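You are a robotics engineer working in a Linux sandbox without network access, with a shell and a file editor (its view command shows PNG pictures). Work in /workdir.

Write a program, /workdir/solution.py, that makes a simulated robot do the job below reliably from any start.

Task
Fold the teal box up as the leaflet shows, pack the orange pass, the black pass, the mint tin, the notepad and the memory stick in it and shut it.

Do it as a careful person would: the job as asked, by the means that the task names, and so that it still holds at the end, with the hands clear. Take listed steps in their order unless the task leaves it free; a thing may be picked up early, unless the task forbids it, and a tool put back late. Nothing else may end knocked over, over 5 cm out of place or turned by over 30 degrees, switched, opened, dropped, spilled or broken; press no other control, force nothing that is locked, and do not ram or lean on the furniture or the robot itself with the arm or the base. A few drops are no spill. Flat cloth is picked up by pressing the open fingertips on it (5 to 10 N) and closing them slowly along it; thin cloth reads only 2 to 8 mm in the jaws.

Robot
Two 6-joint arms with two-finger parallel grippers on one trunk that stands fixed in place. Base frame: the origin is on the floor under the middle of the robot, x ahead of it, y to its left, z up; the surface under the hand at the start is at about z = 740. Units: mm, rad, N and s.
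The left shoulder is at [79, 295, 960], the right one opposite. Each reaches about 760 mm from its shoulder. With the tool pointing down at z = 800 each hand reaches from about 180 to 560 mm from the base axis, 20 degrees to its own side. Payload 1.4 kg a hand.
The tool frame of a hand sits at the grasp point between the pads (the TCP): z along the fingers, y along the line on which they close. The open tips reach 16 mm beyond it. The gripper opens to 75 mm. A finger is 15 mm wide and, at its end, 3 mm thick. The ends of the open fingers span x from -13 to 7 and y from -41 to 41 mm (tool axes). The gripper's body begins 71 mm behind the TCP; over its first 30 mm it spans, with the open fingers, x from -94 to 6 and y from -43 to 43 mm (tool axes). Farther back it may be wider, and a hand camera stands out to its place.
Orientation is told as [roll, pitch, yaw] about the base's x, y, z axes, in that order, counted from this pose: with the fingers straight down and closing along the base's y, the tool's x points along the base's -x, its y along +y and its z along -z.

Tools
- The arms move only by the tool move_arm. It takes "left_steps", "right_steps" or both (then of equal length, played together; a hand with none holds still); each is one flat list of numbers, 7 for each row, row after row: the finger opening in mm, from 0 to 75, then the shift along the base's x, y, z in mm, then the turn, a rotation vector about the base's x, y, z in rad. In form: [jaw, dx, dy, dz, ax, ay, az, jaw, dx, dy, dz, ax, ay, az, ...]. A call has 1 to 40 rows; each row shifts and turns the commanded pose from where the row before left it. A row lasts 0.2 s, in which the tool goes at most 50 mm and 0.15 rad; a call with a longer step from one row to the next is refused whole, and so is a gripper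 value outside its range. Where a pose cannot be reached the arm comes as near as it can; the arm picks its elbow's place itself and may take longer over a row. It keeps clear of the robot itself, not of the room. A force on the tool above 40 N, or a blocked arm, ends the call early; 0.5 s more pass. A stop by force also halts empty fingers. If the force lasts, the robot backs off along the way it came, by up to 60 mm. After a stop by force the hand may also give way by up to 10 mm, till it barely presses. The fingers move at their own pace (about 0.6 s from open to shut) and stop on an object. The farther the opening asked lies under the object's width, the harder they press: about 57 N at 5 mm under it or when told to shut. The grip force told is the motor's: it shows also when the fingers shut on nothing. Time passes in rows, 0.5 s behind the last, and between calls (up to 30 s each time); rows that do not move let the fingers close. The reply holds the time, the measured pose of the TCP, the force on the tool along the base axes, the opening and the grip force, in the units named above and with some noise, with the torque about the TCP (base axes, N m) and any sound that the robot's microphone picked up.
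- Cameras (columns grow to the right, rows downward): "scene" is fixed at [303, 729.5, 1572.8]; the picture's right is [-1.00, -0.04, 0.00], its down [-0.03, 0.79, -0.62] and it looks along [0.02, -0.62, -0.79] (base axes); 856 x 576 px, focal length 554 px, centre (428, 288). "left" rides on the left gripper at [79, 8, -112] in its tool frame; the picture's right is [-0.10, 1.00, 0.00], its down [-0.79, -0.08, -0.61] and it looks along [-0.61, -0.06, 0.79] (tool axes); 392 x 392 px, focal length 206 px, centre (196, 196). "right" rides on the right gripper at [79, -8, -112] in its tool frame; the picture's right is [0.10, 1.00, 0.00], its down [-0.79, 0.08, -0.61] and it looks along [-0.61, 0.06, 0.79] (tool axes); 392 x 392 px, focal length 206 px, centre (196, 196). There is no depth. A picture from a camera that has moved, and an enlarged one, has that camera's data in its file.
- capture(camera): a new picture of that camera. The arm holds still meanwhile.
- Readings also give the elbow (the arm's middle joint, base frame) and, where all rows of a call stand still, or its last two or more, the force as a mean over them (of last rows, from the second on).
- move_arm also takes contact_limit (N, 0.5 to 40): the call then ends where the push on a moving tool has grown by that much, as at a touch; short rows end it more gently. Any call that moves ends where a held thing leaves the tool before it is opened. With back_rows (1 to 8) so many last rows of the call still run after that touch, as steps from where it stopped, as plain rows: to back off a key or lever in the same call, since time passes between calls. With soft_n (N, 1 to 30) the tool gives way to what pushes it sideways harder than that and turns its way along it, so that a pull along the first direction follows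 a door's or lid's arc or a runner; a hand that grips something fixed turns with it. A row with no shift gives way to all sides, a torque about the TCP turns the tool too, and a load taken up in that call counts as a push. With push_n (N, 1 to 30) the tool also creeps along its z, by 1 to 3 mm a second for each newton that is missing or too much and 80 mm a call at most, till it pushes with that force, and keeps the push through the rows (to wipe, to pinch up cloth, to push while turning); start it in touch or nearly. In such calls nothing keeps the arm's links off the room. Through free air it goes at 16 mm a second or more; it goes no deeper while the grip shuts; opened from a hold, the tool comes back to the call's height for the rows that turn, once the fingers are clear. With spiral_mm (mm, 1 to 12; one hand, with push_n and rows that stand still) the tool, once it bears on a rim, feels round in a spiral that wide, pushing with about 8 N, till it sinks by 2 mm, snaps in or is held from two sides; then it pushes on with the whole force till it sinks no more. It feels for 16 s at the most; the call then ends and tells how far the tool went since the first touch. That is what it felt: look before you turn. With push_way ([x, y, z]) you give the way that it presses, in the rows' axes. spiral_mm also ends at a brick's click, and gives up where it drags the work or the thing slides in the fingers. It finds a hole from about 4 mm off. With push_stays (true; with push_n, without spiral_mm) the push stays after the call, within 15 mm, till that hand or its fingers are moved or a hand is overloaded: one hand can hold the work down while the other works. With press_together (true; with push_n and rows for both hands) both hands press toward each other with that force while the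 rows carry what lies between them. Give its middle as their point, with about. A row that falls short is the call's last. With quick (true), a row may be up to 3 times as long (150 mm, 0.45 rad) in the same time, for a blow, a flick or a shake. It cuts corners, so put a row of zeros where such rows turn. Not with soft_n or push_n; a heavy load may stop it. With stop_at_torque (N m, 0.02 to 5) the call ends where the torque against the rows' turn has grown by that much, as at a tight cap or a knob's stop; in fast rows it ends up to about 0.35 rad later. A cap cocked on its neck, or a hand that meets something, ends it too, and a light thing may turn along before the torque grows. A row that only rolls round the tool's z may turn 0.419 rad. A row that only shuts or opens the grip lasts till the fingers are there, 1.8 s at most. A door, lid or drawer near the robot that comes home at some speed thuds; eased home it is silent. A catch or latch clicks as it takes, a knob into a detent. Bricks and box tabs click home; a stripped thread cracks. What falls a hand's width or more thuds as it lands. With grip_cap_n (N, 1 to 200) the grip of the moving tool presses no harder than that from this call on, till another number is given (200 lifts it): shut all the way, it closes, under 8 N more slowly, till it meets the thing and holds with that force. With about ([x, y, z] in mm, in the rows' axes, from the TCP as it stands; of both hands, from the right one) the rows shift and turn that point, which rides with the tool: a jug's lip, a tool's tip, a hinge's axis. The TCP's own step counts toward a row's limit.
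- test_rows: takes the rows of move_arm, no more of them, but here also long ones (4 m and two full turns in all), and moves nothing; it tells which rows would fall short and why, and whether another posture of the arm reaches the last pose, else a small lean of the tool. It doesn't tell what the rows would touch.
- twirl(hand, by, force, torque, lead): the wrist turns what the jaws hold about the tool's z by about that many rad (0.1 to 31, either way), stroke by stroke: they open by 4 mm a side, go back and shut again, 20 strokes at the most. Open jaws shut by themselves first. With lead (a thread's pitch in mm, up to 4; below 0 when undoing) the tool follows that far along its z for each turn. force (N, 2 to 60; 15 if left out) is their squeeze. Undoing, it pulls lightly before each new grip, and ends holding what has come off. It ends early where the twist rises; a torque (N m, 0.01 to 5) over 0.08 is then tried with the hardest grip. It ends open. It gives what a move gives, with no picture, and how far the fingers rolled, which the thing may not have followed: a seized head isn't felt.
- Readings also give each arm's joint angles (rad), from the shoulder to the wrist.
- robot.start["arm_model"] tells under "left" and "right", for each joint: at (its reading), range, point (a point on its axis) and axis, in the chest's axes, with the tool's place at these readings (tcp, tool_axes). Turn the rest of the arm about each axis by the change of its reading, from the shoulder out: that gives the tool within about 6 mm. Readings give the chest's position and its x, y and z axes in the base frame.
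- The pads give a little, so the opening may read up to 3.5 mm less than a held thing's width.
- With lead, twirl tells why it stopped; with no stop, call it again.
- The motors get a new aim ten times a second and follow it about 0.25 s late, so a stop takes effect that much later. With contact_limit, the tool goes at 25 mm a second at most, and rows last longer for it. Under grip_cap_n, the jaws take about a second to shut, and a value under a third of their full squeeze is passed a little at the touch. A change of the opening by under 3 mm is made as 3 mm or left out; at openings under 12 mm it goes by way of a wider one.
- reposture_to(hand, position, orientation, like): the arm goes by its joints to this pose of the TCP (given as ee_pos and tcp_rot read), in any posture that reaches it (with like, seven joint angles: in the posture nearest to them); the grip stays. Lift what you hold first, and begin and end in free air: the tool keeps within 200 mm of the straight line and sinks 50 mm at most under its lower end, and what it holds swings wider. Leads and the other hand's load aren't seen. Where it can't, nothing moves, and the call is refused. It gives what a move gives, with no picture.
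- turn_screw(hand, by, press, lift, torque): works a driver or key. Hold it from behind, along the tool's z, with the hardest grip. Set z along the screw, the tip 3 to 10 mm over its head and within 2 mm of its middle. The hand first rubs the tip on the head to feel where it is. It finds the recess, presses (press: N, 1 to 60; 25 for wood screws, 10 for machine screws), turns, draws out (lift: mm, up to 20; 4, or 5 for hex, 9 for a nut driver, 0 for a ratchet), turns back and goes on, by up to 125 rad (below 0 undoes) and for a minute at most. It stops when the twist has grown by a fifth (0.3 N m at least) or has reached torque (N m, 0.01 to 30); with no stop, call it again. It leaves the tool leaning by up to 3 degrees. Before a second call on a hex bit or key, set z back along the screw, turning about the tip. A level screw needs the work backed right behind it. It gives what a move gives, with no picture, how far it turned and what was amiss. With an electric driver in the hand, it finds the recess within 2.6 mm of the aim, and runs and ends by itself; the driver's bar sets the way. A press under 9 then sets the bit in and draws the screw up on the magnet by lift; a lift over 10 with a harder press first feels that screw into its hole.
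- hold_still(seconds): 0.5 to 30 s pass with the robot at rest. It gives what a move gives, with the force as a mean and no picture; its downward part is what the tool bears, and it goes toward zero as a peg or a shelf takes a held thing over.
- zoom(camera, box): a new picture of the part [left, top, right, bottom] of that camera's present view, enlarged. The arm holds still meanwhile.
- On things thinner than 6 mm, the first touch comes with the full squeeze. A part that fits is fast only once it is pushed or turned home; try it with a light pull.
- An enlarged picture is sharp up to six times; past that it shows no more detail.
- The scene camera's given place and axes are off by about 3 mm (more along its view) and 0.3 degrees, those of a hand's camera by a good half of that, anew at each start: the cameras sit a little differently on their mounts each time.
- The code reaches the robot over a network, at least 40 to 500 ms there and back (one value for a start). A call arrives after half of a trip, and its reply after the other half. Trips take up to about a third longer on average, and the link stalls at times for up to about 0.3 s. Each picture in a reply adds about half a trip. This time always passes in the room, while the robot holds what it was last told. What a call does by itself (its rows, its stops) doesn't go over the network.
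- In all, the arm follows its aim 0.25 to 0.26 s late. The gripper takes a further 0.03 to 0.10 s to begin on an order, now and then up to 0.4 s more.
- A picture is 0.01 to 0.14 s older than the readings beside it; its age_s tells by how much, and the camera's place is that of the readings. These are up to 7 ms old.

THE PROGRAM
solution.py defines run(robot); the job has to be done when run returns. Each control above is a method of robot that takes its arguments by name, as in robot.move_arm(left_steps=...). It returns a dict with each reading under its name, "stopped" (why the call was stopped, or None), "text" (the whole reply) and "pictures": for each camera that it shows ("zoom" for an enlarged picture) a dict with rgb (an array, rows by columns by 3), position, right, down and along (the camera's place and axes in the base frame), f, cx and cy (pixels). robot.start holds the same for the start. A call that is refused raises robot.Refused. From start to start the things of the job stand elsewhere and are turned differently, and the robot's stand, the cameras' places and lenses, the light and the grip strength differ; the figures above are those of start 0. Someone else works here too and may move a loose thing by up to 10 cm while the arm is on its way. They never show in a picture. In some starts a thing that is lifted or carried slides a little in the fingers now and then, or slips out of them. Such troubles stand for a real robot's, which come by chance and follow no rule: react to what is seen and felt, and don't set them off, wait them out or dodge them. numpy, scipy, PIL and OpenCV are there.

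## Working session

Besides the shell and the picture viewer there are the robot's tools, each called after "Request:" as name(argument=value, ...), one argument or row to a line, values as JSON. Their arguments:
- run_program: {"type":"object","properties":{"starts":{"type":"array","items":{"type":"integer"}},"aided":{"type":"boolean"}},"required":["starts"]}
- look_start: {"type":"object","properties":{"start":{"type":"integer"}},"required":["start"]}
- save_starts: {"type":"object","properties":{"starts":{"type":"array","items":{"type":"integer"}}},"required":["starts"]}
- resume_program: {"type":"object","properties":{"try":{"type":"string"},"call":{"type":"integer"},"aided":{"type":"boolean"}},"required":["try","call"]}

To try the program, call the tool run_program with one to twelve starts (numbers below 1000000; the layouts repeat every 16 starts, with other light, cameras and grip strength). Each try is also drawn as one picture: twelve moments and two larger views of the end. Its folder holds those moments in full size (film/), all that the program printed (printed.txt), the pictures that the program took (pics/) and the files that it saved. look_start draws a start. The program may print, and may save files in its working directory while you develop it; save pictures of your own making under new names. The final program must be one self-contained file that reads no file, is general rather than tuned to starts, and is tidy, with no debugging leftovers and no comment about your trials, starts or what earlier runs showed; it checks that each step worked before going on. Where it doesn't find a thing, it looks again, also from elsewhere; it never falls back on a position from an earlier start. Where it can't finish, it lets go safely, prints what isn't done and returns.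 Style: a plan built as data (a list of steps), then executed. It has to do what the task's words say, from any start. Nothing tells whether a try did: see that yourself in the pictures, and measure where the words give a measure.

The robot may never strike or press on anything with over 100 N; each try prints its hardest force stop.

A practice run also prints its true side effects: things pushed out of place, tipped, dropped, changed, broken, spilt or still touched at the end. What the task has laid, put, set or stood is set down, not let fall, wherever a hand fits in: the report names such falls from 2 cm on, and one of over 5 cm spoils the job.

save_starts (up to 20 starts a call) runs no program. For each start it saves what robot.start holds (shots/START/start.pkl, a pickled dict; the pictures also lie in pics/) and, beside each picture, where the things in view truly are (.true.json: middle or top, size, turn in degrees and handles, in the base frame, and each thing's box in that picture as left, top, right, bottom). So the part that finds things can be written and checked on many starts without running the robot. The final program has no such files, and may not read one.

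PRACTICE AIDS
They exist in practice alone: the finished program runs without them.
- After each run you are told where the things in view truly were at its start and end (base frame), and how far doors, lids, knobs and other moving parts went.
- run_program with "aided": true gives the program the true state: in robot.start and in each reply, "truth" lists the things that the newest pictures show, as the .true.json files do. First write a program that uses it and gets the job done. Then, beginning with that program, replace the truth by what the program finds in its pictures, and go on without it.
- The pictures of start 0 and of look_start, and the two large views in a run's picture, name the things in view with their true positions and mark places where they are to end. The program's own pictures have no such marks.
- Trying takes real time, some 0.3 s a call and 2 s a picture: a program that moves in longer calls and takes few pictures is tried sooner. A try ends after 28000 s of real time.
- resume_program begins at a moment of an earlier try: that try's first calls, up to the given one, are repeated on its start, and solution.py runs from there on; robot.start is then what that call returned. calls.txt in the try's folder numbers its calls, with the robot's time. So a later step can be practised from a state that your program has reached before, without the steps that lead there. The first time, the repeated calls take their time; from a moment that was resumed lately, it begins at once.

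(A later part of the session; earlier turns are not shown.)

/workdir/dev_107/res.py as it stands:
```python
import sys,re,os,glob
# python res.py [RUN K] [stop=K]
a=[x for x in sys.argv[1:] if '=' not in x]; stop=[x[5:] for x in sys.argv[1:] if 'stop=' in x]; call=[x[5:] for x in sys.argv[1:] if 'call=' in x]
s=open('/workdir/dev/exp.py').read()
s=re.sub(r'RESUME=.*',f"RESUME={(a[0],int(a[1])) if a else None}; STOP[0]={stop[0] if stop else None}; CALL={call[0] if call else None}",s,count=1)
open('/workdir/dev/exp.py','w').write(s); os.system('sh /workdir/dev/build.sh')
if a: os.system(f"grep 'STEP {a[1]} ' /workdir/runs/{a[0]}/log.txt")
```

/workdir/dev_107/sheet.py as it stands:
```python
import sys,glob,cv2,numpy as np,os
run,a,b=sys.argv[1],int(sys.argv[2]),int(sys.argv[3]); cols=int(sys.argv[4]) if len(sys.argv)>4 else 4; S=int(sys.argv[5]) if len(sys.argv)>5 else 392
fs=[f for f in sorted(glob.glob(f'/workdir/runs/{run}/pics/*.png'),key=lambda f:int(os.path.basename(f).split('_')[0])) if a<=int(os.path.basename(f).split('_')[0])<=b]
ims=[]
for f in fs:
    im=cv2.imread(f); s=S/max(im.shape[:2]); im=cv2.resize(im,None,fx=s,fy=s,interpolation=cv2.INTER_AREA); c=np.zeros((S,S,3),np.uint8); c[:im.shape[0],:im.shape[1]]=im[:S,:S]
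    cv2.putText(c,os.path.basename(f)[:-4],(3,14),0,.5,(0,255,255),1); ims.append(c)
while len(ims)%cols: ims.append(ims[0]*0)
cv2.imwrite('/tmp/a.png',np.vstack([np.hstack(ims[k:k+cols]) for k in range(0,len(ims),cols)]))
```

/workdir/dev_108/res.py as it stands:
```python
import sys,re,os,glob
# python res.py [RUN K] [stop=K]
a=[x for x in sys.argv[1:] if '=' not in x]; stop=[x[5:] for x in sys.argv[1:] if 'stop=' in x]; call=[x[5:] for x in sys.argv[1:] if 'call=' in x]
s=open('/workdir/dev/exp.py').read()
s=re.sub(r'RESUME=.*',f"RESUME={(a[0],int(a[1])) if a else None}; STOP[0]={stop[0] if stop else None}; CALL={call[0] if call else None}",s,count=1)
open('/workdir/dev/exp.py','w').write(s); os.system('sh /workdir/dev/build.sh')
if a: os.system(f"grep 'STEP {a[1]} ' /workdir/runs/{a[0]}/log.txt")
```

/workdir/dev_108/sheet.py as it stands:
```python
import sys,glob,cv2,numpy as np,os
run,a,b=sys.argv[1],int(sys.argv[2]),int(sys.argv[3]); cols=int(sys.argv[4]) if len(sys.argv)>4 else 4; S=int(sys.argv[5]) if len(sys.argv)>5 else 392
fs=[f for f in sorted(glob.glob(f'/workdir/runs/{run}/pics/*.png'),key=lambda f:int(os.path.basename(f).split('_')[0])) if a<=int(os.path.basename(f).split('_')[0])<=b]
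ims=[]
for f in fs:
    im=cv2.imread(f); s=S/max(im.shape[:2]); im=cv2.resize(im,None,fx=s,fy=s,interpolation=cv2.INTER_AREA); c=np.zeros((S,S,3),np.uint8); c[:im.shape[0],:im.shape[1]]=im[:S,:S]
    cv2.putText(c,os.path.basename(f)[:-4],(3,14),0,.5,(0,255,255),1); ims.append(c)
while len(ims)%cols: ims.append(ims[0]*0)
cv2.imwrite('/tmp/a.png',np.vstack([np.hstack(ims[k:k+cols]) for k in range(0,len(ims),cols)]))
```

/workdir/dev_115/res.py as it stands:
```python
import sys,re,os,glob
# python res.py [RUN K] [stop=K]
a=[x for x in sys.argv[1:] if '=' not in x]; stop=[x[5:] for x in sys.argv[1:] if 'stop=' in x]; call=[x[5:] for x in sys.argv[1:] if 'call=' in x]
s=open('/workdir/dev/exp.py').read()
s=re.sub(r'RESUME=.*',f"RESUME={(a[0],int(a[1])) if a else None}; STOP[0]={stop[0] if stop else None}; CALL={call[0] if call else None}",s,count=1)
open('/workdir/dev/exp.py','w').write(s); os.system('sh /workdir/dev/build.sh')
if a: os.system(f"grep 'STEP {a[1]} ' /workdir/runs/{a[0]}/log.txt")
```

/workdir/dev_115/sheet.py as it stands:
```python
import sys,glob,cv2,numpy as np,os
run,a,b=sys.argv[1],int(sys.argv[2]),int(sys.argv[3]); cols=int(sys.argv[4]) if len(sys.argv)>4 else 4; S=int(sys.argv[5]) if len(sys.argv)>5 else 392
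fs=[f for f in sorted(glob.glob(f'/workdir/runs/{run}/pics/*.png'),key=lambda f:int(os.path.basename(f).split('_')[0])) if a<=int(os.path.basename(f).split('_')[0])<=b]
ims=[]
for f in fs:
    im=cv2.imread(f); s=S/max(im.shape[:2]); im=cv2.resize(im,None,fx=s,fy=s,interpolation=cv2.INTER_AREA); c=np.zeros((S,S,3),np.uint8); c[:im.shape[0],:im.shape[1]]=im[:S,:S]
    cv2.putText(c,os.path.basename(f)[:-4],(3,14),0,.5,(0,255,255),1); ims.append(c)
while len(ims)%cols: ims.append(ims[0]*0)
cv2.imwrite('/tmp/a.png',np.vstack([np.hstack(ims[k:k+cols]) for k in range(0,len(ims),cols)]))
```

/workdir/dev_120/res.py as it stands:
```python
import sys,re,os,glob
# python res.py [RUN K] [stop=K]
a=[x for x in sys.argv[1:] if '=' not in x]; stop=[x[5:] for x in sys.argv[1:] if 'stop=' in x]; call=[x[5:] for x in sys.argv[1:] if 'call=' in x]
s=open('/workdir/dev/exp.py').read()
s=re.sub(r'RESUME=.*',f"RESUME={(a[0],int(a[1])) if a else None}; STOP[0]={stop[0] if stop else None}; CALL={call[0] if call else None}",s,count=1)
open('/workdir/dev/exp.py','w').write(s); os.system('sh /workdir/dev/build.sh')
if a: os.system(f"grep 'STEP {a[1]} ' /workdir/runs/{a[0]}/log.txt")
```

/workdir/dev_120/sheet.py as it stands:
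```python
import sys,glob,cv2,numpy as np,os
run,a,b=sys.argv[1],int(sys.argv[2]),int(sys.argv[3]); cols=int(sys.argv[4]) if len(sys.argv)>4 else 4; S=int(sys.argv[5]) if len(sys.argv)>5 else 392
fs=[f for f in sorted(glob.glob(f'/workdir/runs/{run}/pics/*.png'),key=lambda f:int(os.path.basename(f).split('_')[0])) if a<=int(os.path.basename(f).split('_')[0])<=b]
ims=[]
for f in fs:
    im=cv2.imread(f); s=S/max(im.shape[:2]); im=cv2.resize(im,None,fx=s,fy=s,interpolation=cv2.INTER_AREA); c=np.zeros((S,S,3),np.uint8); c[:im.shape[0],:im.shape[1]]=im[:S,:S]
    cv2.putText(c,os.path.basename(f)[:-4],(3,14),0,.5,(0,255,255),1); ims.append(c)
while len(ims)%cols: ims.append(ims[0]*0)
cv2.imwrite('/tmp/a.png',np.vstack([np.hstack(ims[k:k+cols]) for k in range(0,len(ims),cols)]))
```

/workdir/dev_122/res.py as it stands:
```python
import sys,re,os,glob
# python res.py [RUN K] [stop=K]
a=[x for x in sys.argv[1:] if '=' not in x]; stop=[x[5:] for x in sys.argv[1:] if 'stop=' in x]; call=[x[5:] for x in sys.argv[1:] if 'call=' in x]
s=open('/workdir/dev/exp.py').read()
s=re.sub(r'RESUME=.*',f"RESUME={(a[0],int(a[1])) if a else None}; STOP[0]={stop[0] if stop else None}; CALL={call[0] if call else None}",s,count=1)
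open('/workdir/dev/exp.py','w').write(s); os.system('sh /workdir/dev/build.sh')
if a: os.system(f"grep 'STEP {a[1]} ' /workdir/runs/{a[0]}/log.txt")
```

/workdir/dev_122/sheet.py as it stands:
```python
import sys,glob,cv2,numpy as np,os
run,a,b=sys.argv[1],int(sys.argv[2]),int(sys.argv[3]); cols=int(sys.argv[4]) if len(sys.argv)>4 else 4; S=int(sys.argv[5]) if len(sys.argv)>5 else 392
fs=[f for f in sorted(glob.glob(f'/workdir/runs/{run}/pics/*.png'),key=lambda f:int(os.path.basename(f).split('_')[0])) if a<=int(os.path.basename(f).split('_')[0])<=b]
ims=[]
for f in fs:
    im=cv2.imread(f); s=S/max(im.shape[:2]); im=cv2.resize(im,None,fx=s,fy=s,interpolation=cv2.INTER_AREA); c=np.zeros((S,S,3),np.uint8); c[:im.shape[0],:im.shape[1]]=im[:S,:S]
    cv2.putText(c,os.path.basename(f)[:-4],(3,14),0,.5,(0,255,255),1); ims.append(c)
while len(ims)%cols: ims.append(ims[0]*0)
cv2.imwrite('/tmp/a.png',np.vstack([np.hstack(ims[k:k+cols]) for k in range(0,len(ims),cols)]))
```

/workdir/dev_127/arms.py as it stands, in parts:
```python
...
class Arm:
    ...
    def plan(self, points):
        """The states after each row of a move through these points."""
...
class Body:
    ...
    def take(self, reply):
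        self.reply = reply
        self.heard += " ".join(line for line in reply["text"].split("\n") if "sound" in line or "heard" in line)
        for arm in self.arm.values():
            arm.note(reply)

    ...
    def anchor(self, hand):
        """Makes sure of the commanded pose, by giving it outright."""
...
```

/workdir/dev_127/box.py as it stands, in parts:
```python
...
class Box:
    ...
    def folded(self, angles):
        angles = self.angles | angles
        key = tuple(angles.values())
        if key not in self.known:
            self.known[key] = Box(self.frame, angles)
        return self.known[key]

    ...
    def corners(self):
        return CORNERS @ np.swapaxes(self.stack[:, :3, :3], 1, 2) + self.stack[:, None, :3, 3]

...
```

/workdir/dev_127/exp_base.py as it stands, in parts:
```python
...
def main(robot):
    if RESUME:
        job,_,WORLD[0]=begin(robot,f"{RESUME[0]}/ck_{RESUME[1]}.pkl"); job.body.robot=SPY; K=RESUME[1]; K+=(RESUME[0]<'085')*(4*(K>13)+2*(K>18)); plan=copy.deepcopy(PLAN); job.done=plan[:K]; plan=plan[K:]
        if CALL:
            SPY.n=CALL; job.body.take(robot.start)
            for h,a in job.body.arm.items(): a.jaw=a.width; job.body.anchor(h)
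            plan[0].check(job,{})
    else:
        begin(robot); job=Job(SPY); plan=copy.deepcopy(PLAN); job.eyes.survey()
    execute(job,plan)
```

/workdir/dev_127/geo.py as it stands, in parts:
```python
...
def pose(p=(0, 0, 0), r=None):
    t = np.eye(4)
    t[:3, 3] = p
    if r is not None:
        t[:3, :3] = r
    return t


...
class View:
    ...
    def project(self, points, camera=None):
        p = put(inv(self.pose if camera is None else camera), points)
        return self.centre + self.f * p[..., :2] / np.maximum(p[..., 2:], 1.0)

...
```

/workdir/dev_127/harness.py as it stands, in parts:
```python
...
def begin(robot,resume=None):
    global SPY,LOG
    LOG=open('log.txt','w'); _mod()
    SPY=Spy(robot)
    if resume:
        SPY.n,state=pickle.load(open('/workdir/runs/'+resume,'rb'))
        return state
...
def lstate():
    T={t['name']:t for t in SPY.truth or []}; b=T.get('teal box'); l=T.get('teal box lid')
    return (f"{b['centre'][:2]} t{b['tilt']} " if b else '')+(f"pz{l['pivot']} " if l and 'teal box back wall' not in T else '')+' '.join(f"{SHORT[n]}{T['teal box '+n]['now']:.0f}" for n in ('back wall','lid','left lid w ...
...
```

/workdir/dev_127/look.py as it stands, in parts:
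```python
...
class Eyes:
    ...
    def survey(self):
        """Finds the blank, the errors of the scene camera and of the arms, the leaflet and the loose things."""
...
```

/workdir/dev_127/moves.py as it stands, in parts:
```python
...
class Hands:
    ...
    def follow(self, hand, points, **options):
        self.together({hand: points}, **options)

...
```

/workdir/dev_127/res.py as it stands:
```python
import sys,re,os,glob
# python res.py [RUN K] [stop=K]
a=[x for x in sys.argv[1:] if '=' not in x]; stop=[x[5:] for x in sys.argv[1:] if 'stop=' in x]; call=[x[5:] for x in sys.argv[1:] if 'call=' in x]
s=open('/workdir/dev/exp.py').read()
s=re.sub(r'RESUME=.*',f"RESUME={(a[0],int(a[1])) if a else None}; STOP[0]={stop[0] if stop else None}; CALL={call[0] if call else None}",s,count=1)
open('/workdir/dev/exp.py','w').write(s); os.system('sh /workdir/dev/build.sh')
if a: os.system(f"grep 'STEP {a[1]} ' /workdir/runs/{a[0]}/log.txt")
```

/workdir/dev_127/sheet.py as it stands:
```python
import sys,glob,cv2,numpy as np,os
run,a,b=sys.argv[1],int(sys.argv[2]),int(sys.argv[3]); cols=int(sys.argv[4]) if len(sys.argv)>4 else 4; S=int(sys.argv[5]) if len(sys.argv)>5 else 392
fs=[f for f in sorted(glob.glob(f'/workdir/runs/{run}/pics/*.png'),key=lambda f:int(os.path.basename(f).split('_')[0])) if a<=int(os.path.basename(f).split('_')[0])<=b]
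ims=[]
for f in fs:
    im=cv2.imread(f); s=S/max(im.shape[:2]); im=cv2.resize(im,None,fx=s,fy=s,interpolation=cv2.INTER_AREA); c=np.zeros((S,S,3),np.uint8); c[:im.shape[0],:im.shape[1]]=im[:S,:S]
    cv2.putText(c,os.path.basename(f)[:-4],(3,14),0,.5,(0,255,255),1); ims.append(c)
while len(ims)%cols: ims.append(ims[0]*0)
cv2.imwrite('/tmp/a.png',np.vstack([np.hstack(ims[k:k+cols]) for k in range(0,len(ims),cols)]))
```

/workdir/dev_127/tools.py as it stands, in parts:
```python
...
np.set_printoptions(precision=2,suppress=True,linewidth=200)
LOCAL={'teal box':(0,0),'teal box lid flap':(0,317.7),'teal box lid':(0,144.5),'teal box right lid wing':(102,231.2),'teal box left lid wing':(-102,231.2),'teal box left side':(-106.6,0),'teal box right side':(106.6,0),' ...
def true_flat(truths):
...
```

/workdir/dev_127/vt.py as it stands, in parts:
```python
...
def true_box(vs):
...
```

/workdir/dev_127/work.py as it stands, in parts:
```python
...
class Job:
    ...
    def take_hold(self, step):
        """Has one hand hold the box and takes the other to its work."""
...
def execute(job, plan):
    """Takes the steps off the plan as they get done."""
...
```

```bash
cd /workdir; sed -n 800,884p runs/128_start436/calls.txt | awk '{printf "%s:%s:%s ", $1,$2,substr($4,1,4)}'; cd dev; python3 sheet.py 128_start436 868 951 6 300
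```

```text
800:1708.2:move 801:1708.4:capt 802:1710.6:move 803:1710.8:capt 804:1714.0:move 805:1717.8:move 806:1726.7:move 807:1728.2:move 808:1728.5:capt 809:1728.8:zoom 810:1731.3:move 811:1733.5:move 812:1735.2:move 813:1738.1:move 814:1738.3:capt 815:1739.1:capt 816:1739.5:zoom 817:1742.0:move 818:1742.2:capt 819:1742.6:capt 820:1743.0:zoom 821:1749.1:move 822:1753.5:move 823:1753.7:capt 824:1754.2:capt 825:1754.5:zoom 826:1759.2:move 827:1764.8:move 828:1765.1:capt 829:1765.5:capt 830:1765.8:zoom 831:1767.6:move 832:1767.8:capt 833:1769.6:move 834:1769.8:capt 835:1770.3:capt 836:1770.7:zoom 837:1772.2:move 838:1772.5:capt 839:1777.3:move 840:1781.1:move 841:1781.3:capt 842:1781.7:capt 843:1782.0:zoom 844:1786.2:move 845:1790.3:move 846:1790.6:capt 847:1794.9:move 848:1798.8:move 849:1799.1:capt 850:1799.4:capt 851:1799.8:zoom 852:1803.8:move 853:1808.0:move 854:1808.3:capt 855:1812.5:move 856:1816.3:move 857:1816.6:capt 858:1816.9:capt 859:1817.3:zoom 860:1821.5:move 861:1825.7:move 862:1826.0:capt 863:1830.2:move 864:1834.0:move 865:1836.9:move 866:1838.7:move 867:1847.2:move 868:1850.3:move 869:1857.7:move 870:1857.9:capt 871:1858.2:capt 872:1858.6:zoom 873:1862.5:move 874:1862.7:capt 875:1866.3:move 876:1867.6:move 877:1867.9:capt 878:1868.3:capt 879:1868.6:zoom 880:1871.9:move 881:1875.5:move 882:1881.1:move 883:1881.4:capt 884:1881.7:capt 
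```

View /tmp/a.png

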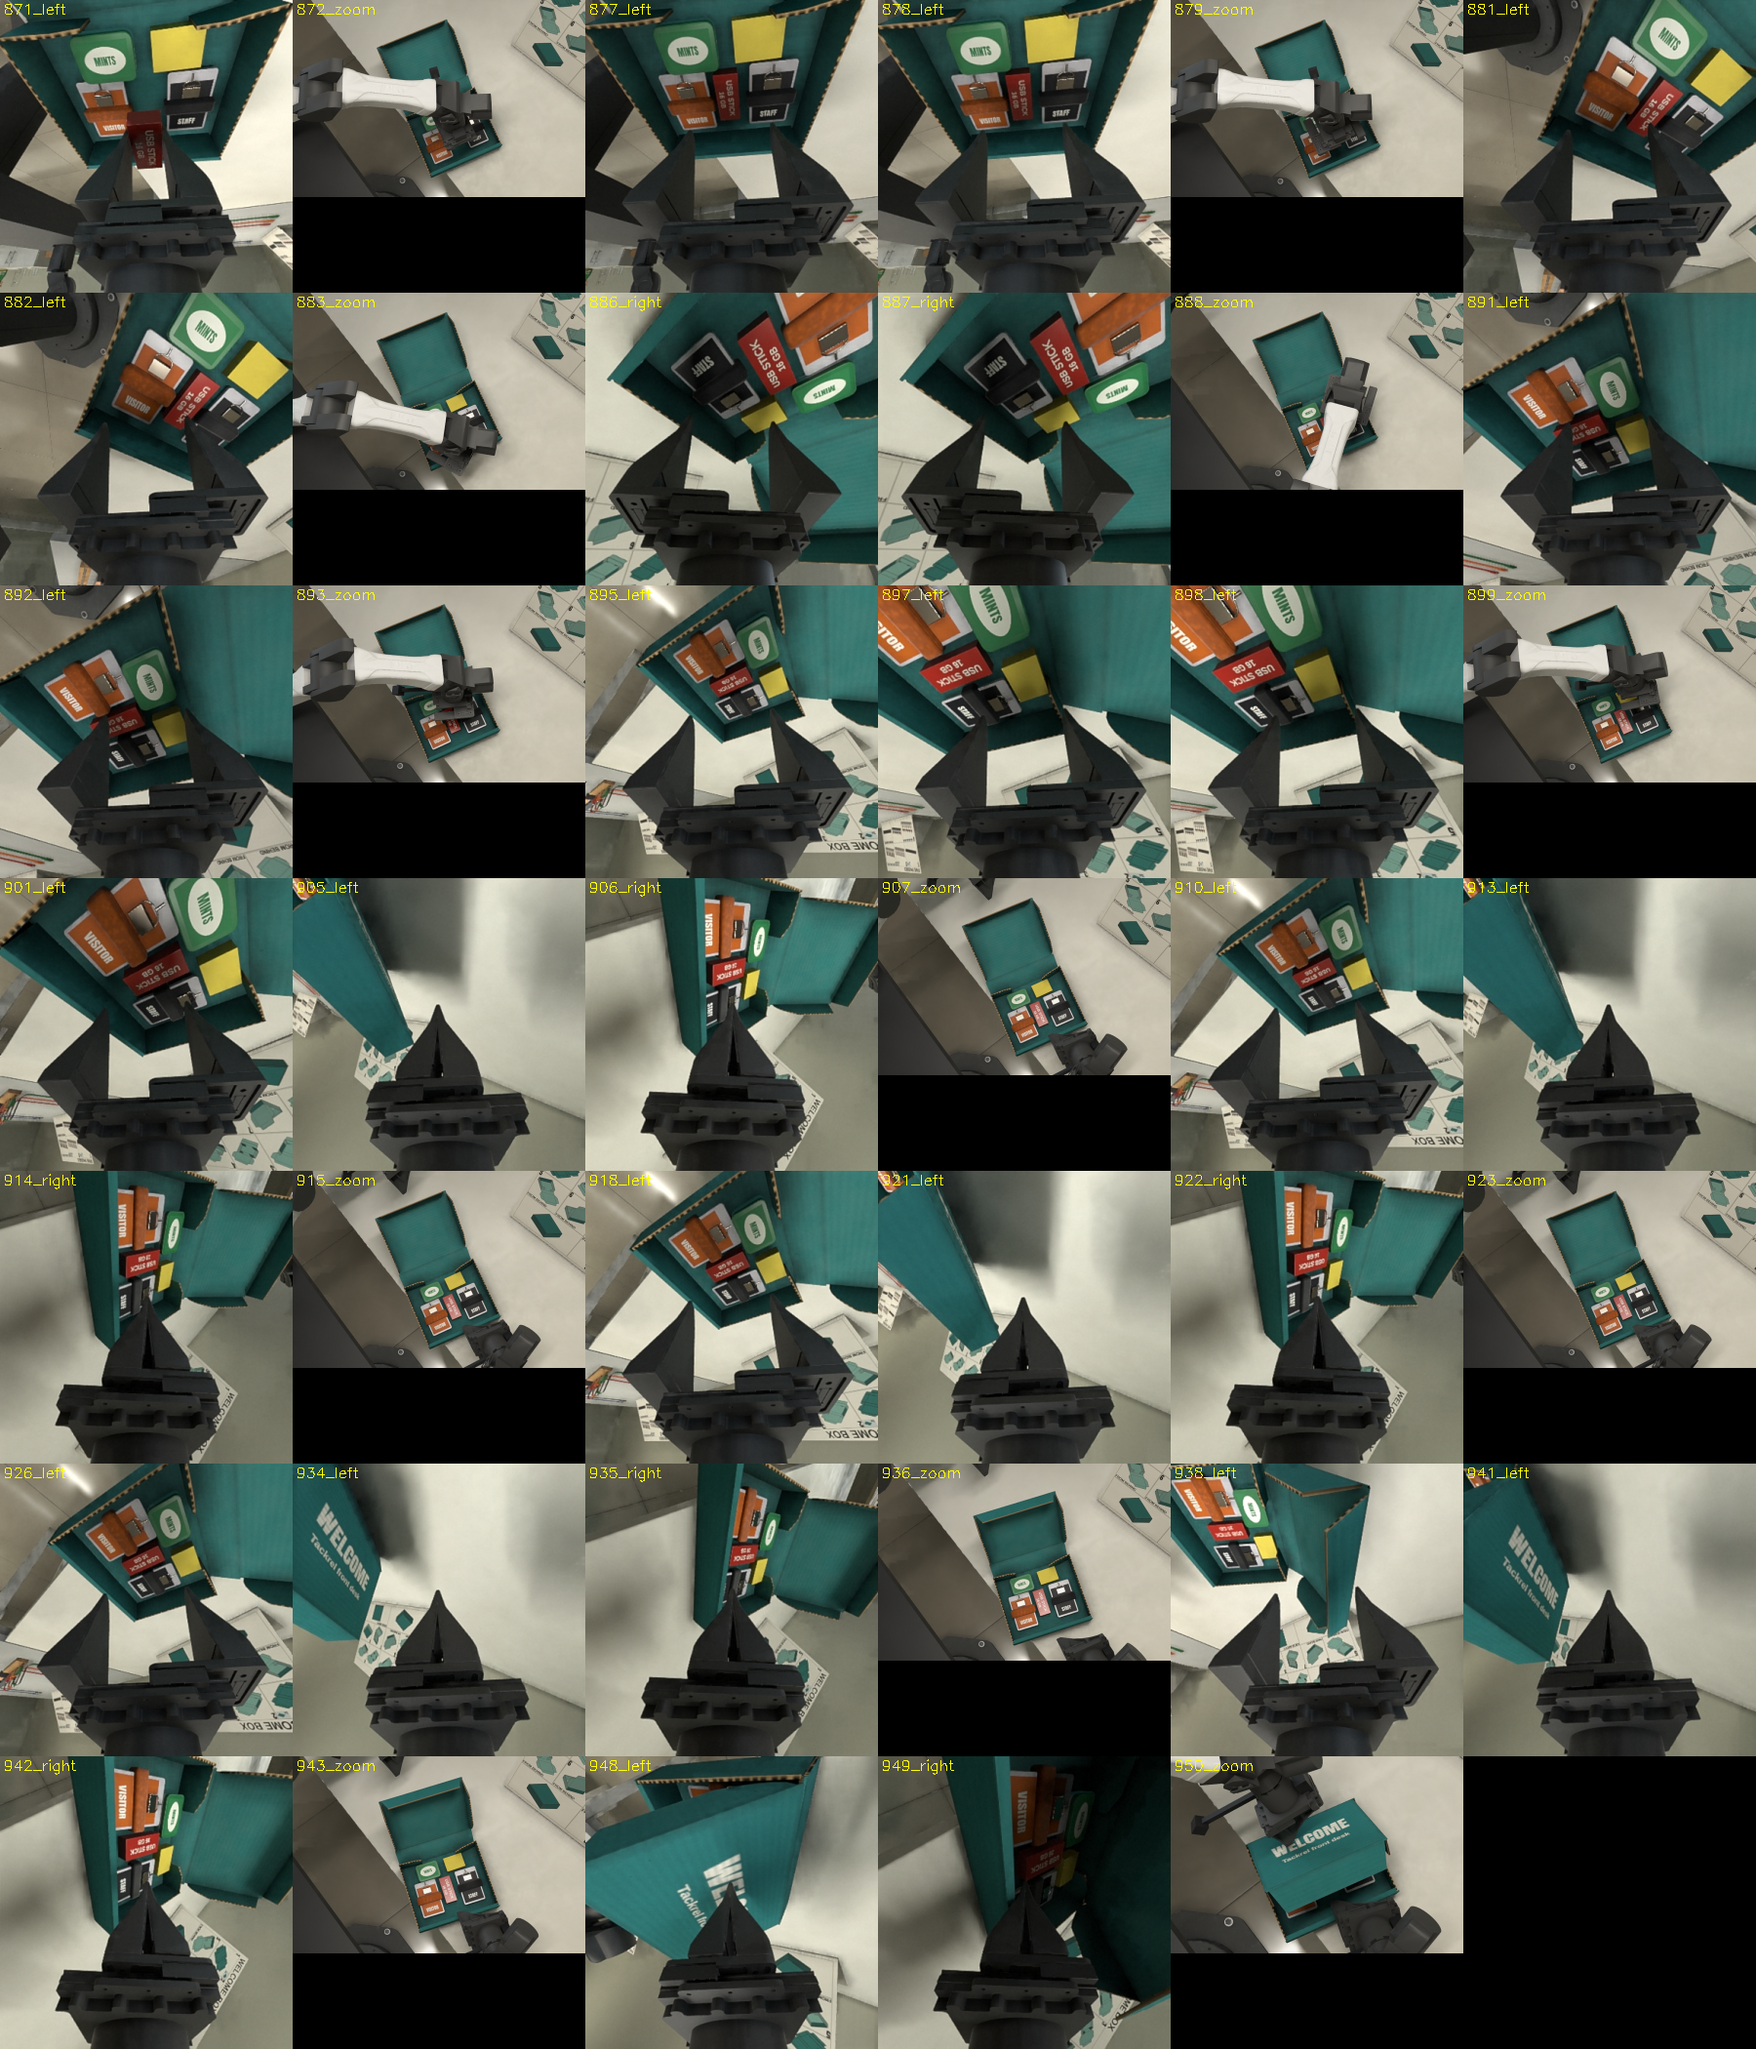

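```bash
cd /workdir/dev; cat > exp.py <<'E'

RESUME=None; STOP[0]=None; CALL=None
def all_truth(job,box):
    T={t['name']:t for t in SPY.truth}
    for n in ('right lid wing','left lid wing','back wall','floor','left back ear','right back ear'):
        box=true_box(list(T.values()),box)[0]
        p=job.eyes.wide.project(box.corners()[NAMES.index(n)].mean(0))
        T|={t['name']:t for t in SPY.zoom(camera='scene',box=np.r_[p-(30,20),p+(30,20)].round().tolist())['truth']}
    return T
def graft(job):
    SPY.capture(camera='scene'); T=all_truth(job,job.room.box); tb,ang=true_box(list(T.values()),job.room.box)
    job.room.box=Box(WORLD[0]@tb.frame,tb.angles|(LATCHED if job.room.box.latched else {})); say('GRAFT',{SHORT[k]:v for k,v in ang.items()})
    for n in LOOKS:
        if n in T: job.room.things[n]=WORLD[0]@pose((*T[n]['centre'][:2],TABLE+CARD*(T[n]['centre'][2]>750.2)),rot(np.radians(T[n]['yaw'])*UP))
def main(robot):
    if RESUME:
        job,_,WORLD[0]=begin(robot,f"{RESUME[0]}/ck_{RESUME[1]}.pkl"); job.body.robot=SPY; K=RESUME[1]; plan=copy.deepcopy(PLAN); job.done=plan[:K]; plan=plan[K:]
        if CALL:
            SPY.n=CALL; job.body.take(SPY.hold_still(seconds=0.5))
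            for h,a in job.body.arm.items(): a.jaw=a.width; a.trim=np.zeros(6); job.body.anchor(h)
            graft(job)
        if os.path.exists('/workdir/dev/probe.py'):
            exec(open('/workdir/dev/probe.py').read(),globals()|dict(job=job,plan=plan)); return
    else:
        begin(robot); job=Job(SPY); plan=copy.deepcopy(PLAN); job.eyes.survey()
    execute(job,plan)
E
cat > probe.py <<'E'
step=plan[0]; job.content=0; job.ahead=[]
job.eyes.see(step.ranges|{'right lid wing':(60,110),'left lid wing':(60,110)})
work,hold=job.take_hold(step)
job.hands.follow(work.hand,work.swing)
say('swing',lstate(),job.hands.lag(work.hand).round())
T=all_truth(job,job.room.box); say({SHORT[k[9:]]:t['now'] for k,t in T.items() if 'now' in t})
job.room.box=job.room.box.folded({"back wall": 90, "lid": 57})
job.eyes.see({"lid": (30, 66),'right lid wing':(60,110),'left lid wing':(60,110)}, visits=0)
E
python res.py 129_start436 37 call=878
```

```text
[837] STEP 37 Shut lid t 1782 cpu 72
```

Request:
resume_program(
  try="128_start436",
  call=878,
  aided=true,
)

```text
start 436: the program ran to its end; ended at 1901 s after 32 calls; force stops 0; side effects: welcome lid is still touched; welcome roll is still touched; picture: runs/131_start436/film.png
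truly, at the start (base frame, mm): teal box middle [522.0, -85.0, 741.0], turned 32.0 degrees; orange pass middle [418.0, -334.0, 748.0], turned 51.0 degrees; teal box inside top [521.0, -84.0, 743.0], turned 32.0 degrees; black pass middle [631.0, -383.0, 748.0], turned 0.0 degrees; mint tin middle [536.0, 287.0, 749.0], turned -44.0 degrees; notepad middle [651.0, 494.0, 749.0], turned -43.0 degrees; memory stick middle [446.0, 491.0, 749.0], turned 15.0 degrees; teal box left back ear middle [347.0, -55.0, 741.0], turned to 0.0 degrees (shut 90.0, open 0.0); teal box left side middle [408.0, -155.0, 741.0], turned to 0.0 degrees (shut 90.0, open 0.0); teal box left lid wing middle [294.0, 51.0, 741.0], turned to 0.0 degrees (shut 90.0, open 0.0); teal box left front ear middle [470.0, -255.0, 741.0], turned to -0.0 degrees (shut 90.0, open 0.0); teal box back wall middle [460.0, 16.0, 741.0], turned to -0.0 degrees (shut 90.0, open 0.0); teal box lid middle [401.0, 112.0, 741.0], turned to -0.0 degrees (shut 90.0, open 0.0); teal box front wall middle [584.0, -186.0, 741.0], turned to -0.0 degrees (shut 90.0, open 0.0); teal box wall top middle [599.0, -211.0, 741.0], turned to -0.0 degrees (shut 90.0, open 0.0); teal box inner wall middle [615.0, -236.0, 741.0], turned to -0.0 degrees (shut 90.0, open 0.0)
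truly, at the end (base frame, mm): teal box middle [420.0, -31.0, 741.0], turned -14.0 degrees; orange pass middle [361.0, -32.0, 751.0], turned -13.0 degrees; teal box inside top [420.0, -29.0, 743.0], turned -14.0 degrees; black pass middle [472.0, -56.0, 751.0], turned -15.0 degrees; mint tin middle [396.0, 32.0, 752.0], turned -14.0 degrees; notepad middle [469.0, 18.0, 752.0], turned 167.0 degrees; memory stick middle [416.0, -35.0, 752.0], turned -104.0 degrees; teal box wall top middle [399.0, -117.0, 794.0], turned to 94.3 degrees (shut 90.0, open 0.0); teal box inner wall middle [400.0, -113.0, 768.0], turned to 84.9 degrees (shut 90.0, open 0.0); teal box front wall middle [398.0, -120.0, 768.0], turned to 89.8 degrees (shut 90.0, open 0.0); teal box lid middle [428.0, 4.0, 861.0], turned to 38.9 degrees (shut 90.0, open 0.0); teal box left lid wing middle [325.0, 10.0, 851.0], turned to 91.0 degrees (shut 90.0, open 0.0); teal box left back ear middle [365.0, 70.0, 768.0], turned to 95.9 degrees (shut 90.0, open 0.0); teal box back wall middle [441.0, 58.0, 768.0], turned to 90.7 degrees (shut 90.0, open 0.0); teal box lid flap middle [411.0, -69.0, 917.0], turned to 78.7 degrees (shut 90.0, open 0.0); teal box left side middle [317.0, -6.0, 768.0], turned to 90.4 degrees (shut 90.0, open 0.0)
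truly, parts that move: teal box left back ear turns from 90 (shut) to 0 (open) degrees: 0 at the start, 0 to 95.9 on the way, 95.9 at the end; teal box left side turns from 90 (shut) to 0 (open) degrees: 0 at the start, 0 to 90.5 on the way, 90.4 at the end; teal box left lid wing turns from 90 (shut) to 0 (open) degrees: 0 at the start, 0 to 91 on the way, 91 at the end; teal box left front ear turns from 90 (shut) to 0 (open) degrees: -0 at the start, -0 to -0 on the way, -0 at the end; teal box back wall turns from 90 (shut) to 0 (open) degrees: -0 at the start, -0 to 90.7 on the way, 90.7 at the end; teal box lid turns from 90 (shut) to 0 (open) degrees: -0 at the start, -0 to 39 on the way, 38.9 at the end; teal box front wall turns from 90 (shut) to 0 (open) degrees: -0 at the start, -0 to 89.9 on the way, 89.8 at the end; teal box wall top turns from 90 (shut) to 0 (open) degrees: -0 at the start, -0 to 94.3 on the way, 94.3 at the end
```

```bash
cd /workdir/runs; d=$(ls -d 1[3-9]*_start436 | tail -1); echo $d; cat $d/log.txt | cut -c1-220; ls $d/pics | grep png | tr '\n' ' '
```

```text
131_start436
[888] GRAFT {'Ls': 90.5, 'Rs': 91.4, 'Rb': 98.9, 'F': 89.5, 'T': 92.4, 'I': 86.8, 'Lid': 18.2, 'Lw': 91.0, 'Fl': 78.8}
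[891]  see lrs 281/441 434,-6,-20 e-1,2,0 l0,1,2 r-1,-3,2 B63~0 B44~1 Lid19~1(18) Rw87~1 Lw91~25(91)
[893]  see lrsl 416/610 435,-7,-20 e0,2,0 l0,1,2 r0,-3,1 l-2,1,0 B63~0 B44~1 Lid19~1(18) Rw87~1 Lw91~3(91)
[893]  settle [0.74] l(-90, 32, -18, 40) r(90, 0, 0) 
[898]  see lrs 276/412 434,-7,-20 e-1,2,0 l0,2,2 r-1,-1,1
[901] swing [420.0, -31.0] t0 B91 Lid39 Lw91 Fl79 T94 [ -3. -17.   9.]
[907] {'T': 94.3, 'I': 84.9, 'F': 89.8, 'Lid': 38.9, 'Lw': 91.0, 'Lb': 95.9, 'B': 90.7, 'Fl': 78.7, 'Ls': 90.4}
[910]  see lrs 204/285 421,-34,-14 e0,2,-1 l-1,4,0 r0,-5,-2 Lid40~0(39) Rw89~2 Lw90~1(91)
[910] END cpu 2 clock None
946_right.png 950_scene.png 951_zoom.png 952_zoom.png 953_zoom.png 954_zoom.png 955_zoom.png 956_zoom.png 957_left.png 958_right.png 959_zoom.png 961_left.png 964_left.png 965_right.png 966_zoom.png 970_zoom.png 971_zoom.png 972_zoom.png 973_zoom.png 974_zoom.png 975_zoom.png 976_left.png 977_right.png 978_zoom.png 
```

```bash
cd /workdir; ls; ls dev; df -h /workdir | tail -1; wc -l dev/*.py
```

```text
__pycache__
dev
dev_089
dev_091
dev_101
dev_102
dev_104
dev_105
dev_107
dev_108
dev_115
dev_120
dev_122
dev_127
dev_mid
dev_old
pics
runs
shots
solution.py
solution_102.py
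solution_107.py
solution_109.py
solution_116.py
solution_120.py
solution_122.py
solution_127.py
start0
arms.py
box.py
build.sh
calls.py
corr.py
dry.py
dry_back.py
dry_far.py
dry_far2.py
dry_sb.py
dry_sb2.py
dry_stand.py
ed.py
ends.py
exp.py
exp_070_tuck.py
exp_base.py
eyes.py
fb.py
fin.py
final.py
flp.py
geo.py
harness.py
lay.py
lg.sh
load.py
look.py
maps.py
moves.py
packed.py
pics.py
probe.py
pv.py
py
res.py
room.py
setmain.py
sheet.py
side.py
sm.py
survey.py
t.py
tb.py
tb2.py
things.py
tk.py
tools.py
tr.py
tx.py
vt.py
vw.py
ways.py
work.py
/dev/vda        252G   73G  8.4G  90% /
   231 dev/arms.py
    93 dev/box.py
    14 dev/calls.py
    17 dev/corr.py
    39 dev/dry.py
    13 dev/dry_back.py
    17 dev/dry_far.py
    13 dev/dry_far2.py
    12 dev/dry_sb.py
    25 dev/dry_sb2.py
    12 dev/dry_stand.py
     8 dev/ed.py
    10 dev/ends.py
    26 dev/exp.py
    44 dev/exp_070_tuck.py
    12 dev/exp_base.py
   214 dev/eyes.py
     8 dev/fb.py
    10 dev/fin.py
    39 dev/final.py
    12 dev/flp.py
   181 dev/geo.py
   102 dev/harness.py
    24 dev/lay.py
    18 dev/load.py
   190 dev/look.py
    14 dev/maps.py
   211 dev/moves.py
    20 dev/packed.py
    13 dev/pics.py
     8 dev/probe.py
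    15 dev/pv.py
     7 dev/res.py
   129 dev/room.py
     5 dev/setmain.py
     9 dev/sheet.py
    14 dev/side.py
    18 dev/sm.py
    93 dev/survey.py
    13 dev/t.py
    30 dev/tb.py
    12 dev/tb2.py
    80 dev/things.py
    22 dev/tk.py
    17 dev/tools.py
    12 dev/tr.py
     6 dev/tx.py
    52 dev/vt.py
    11 dev/vw.py
   200 dev/ways.py
   767 dev/work.py
  3162 total
```

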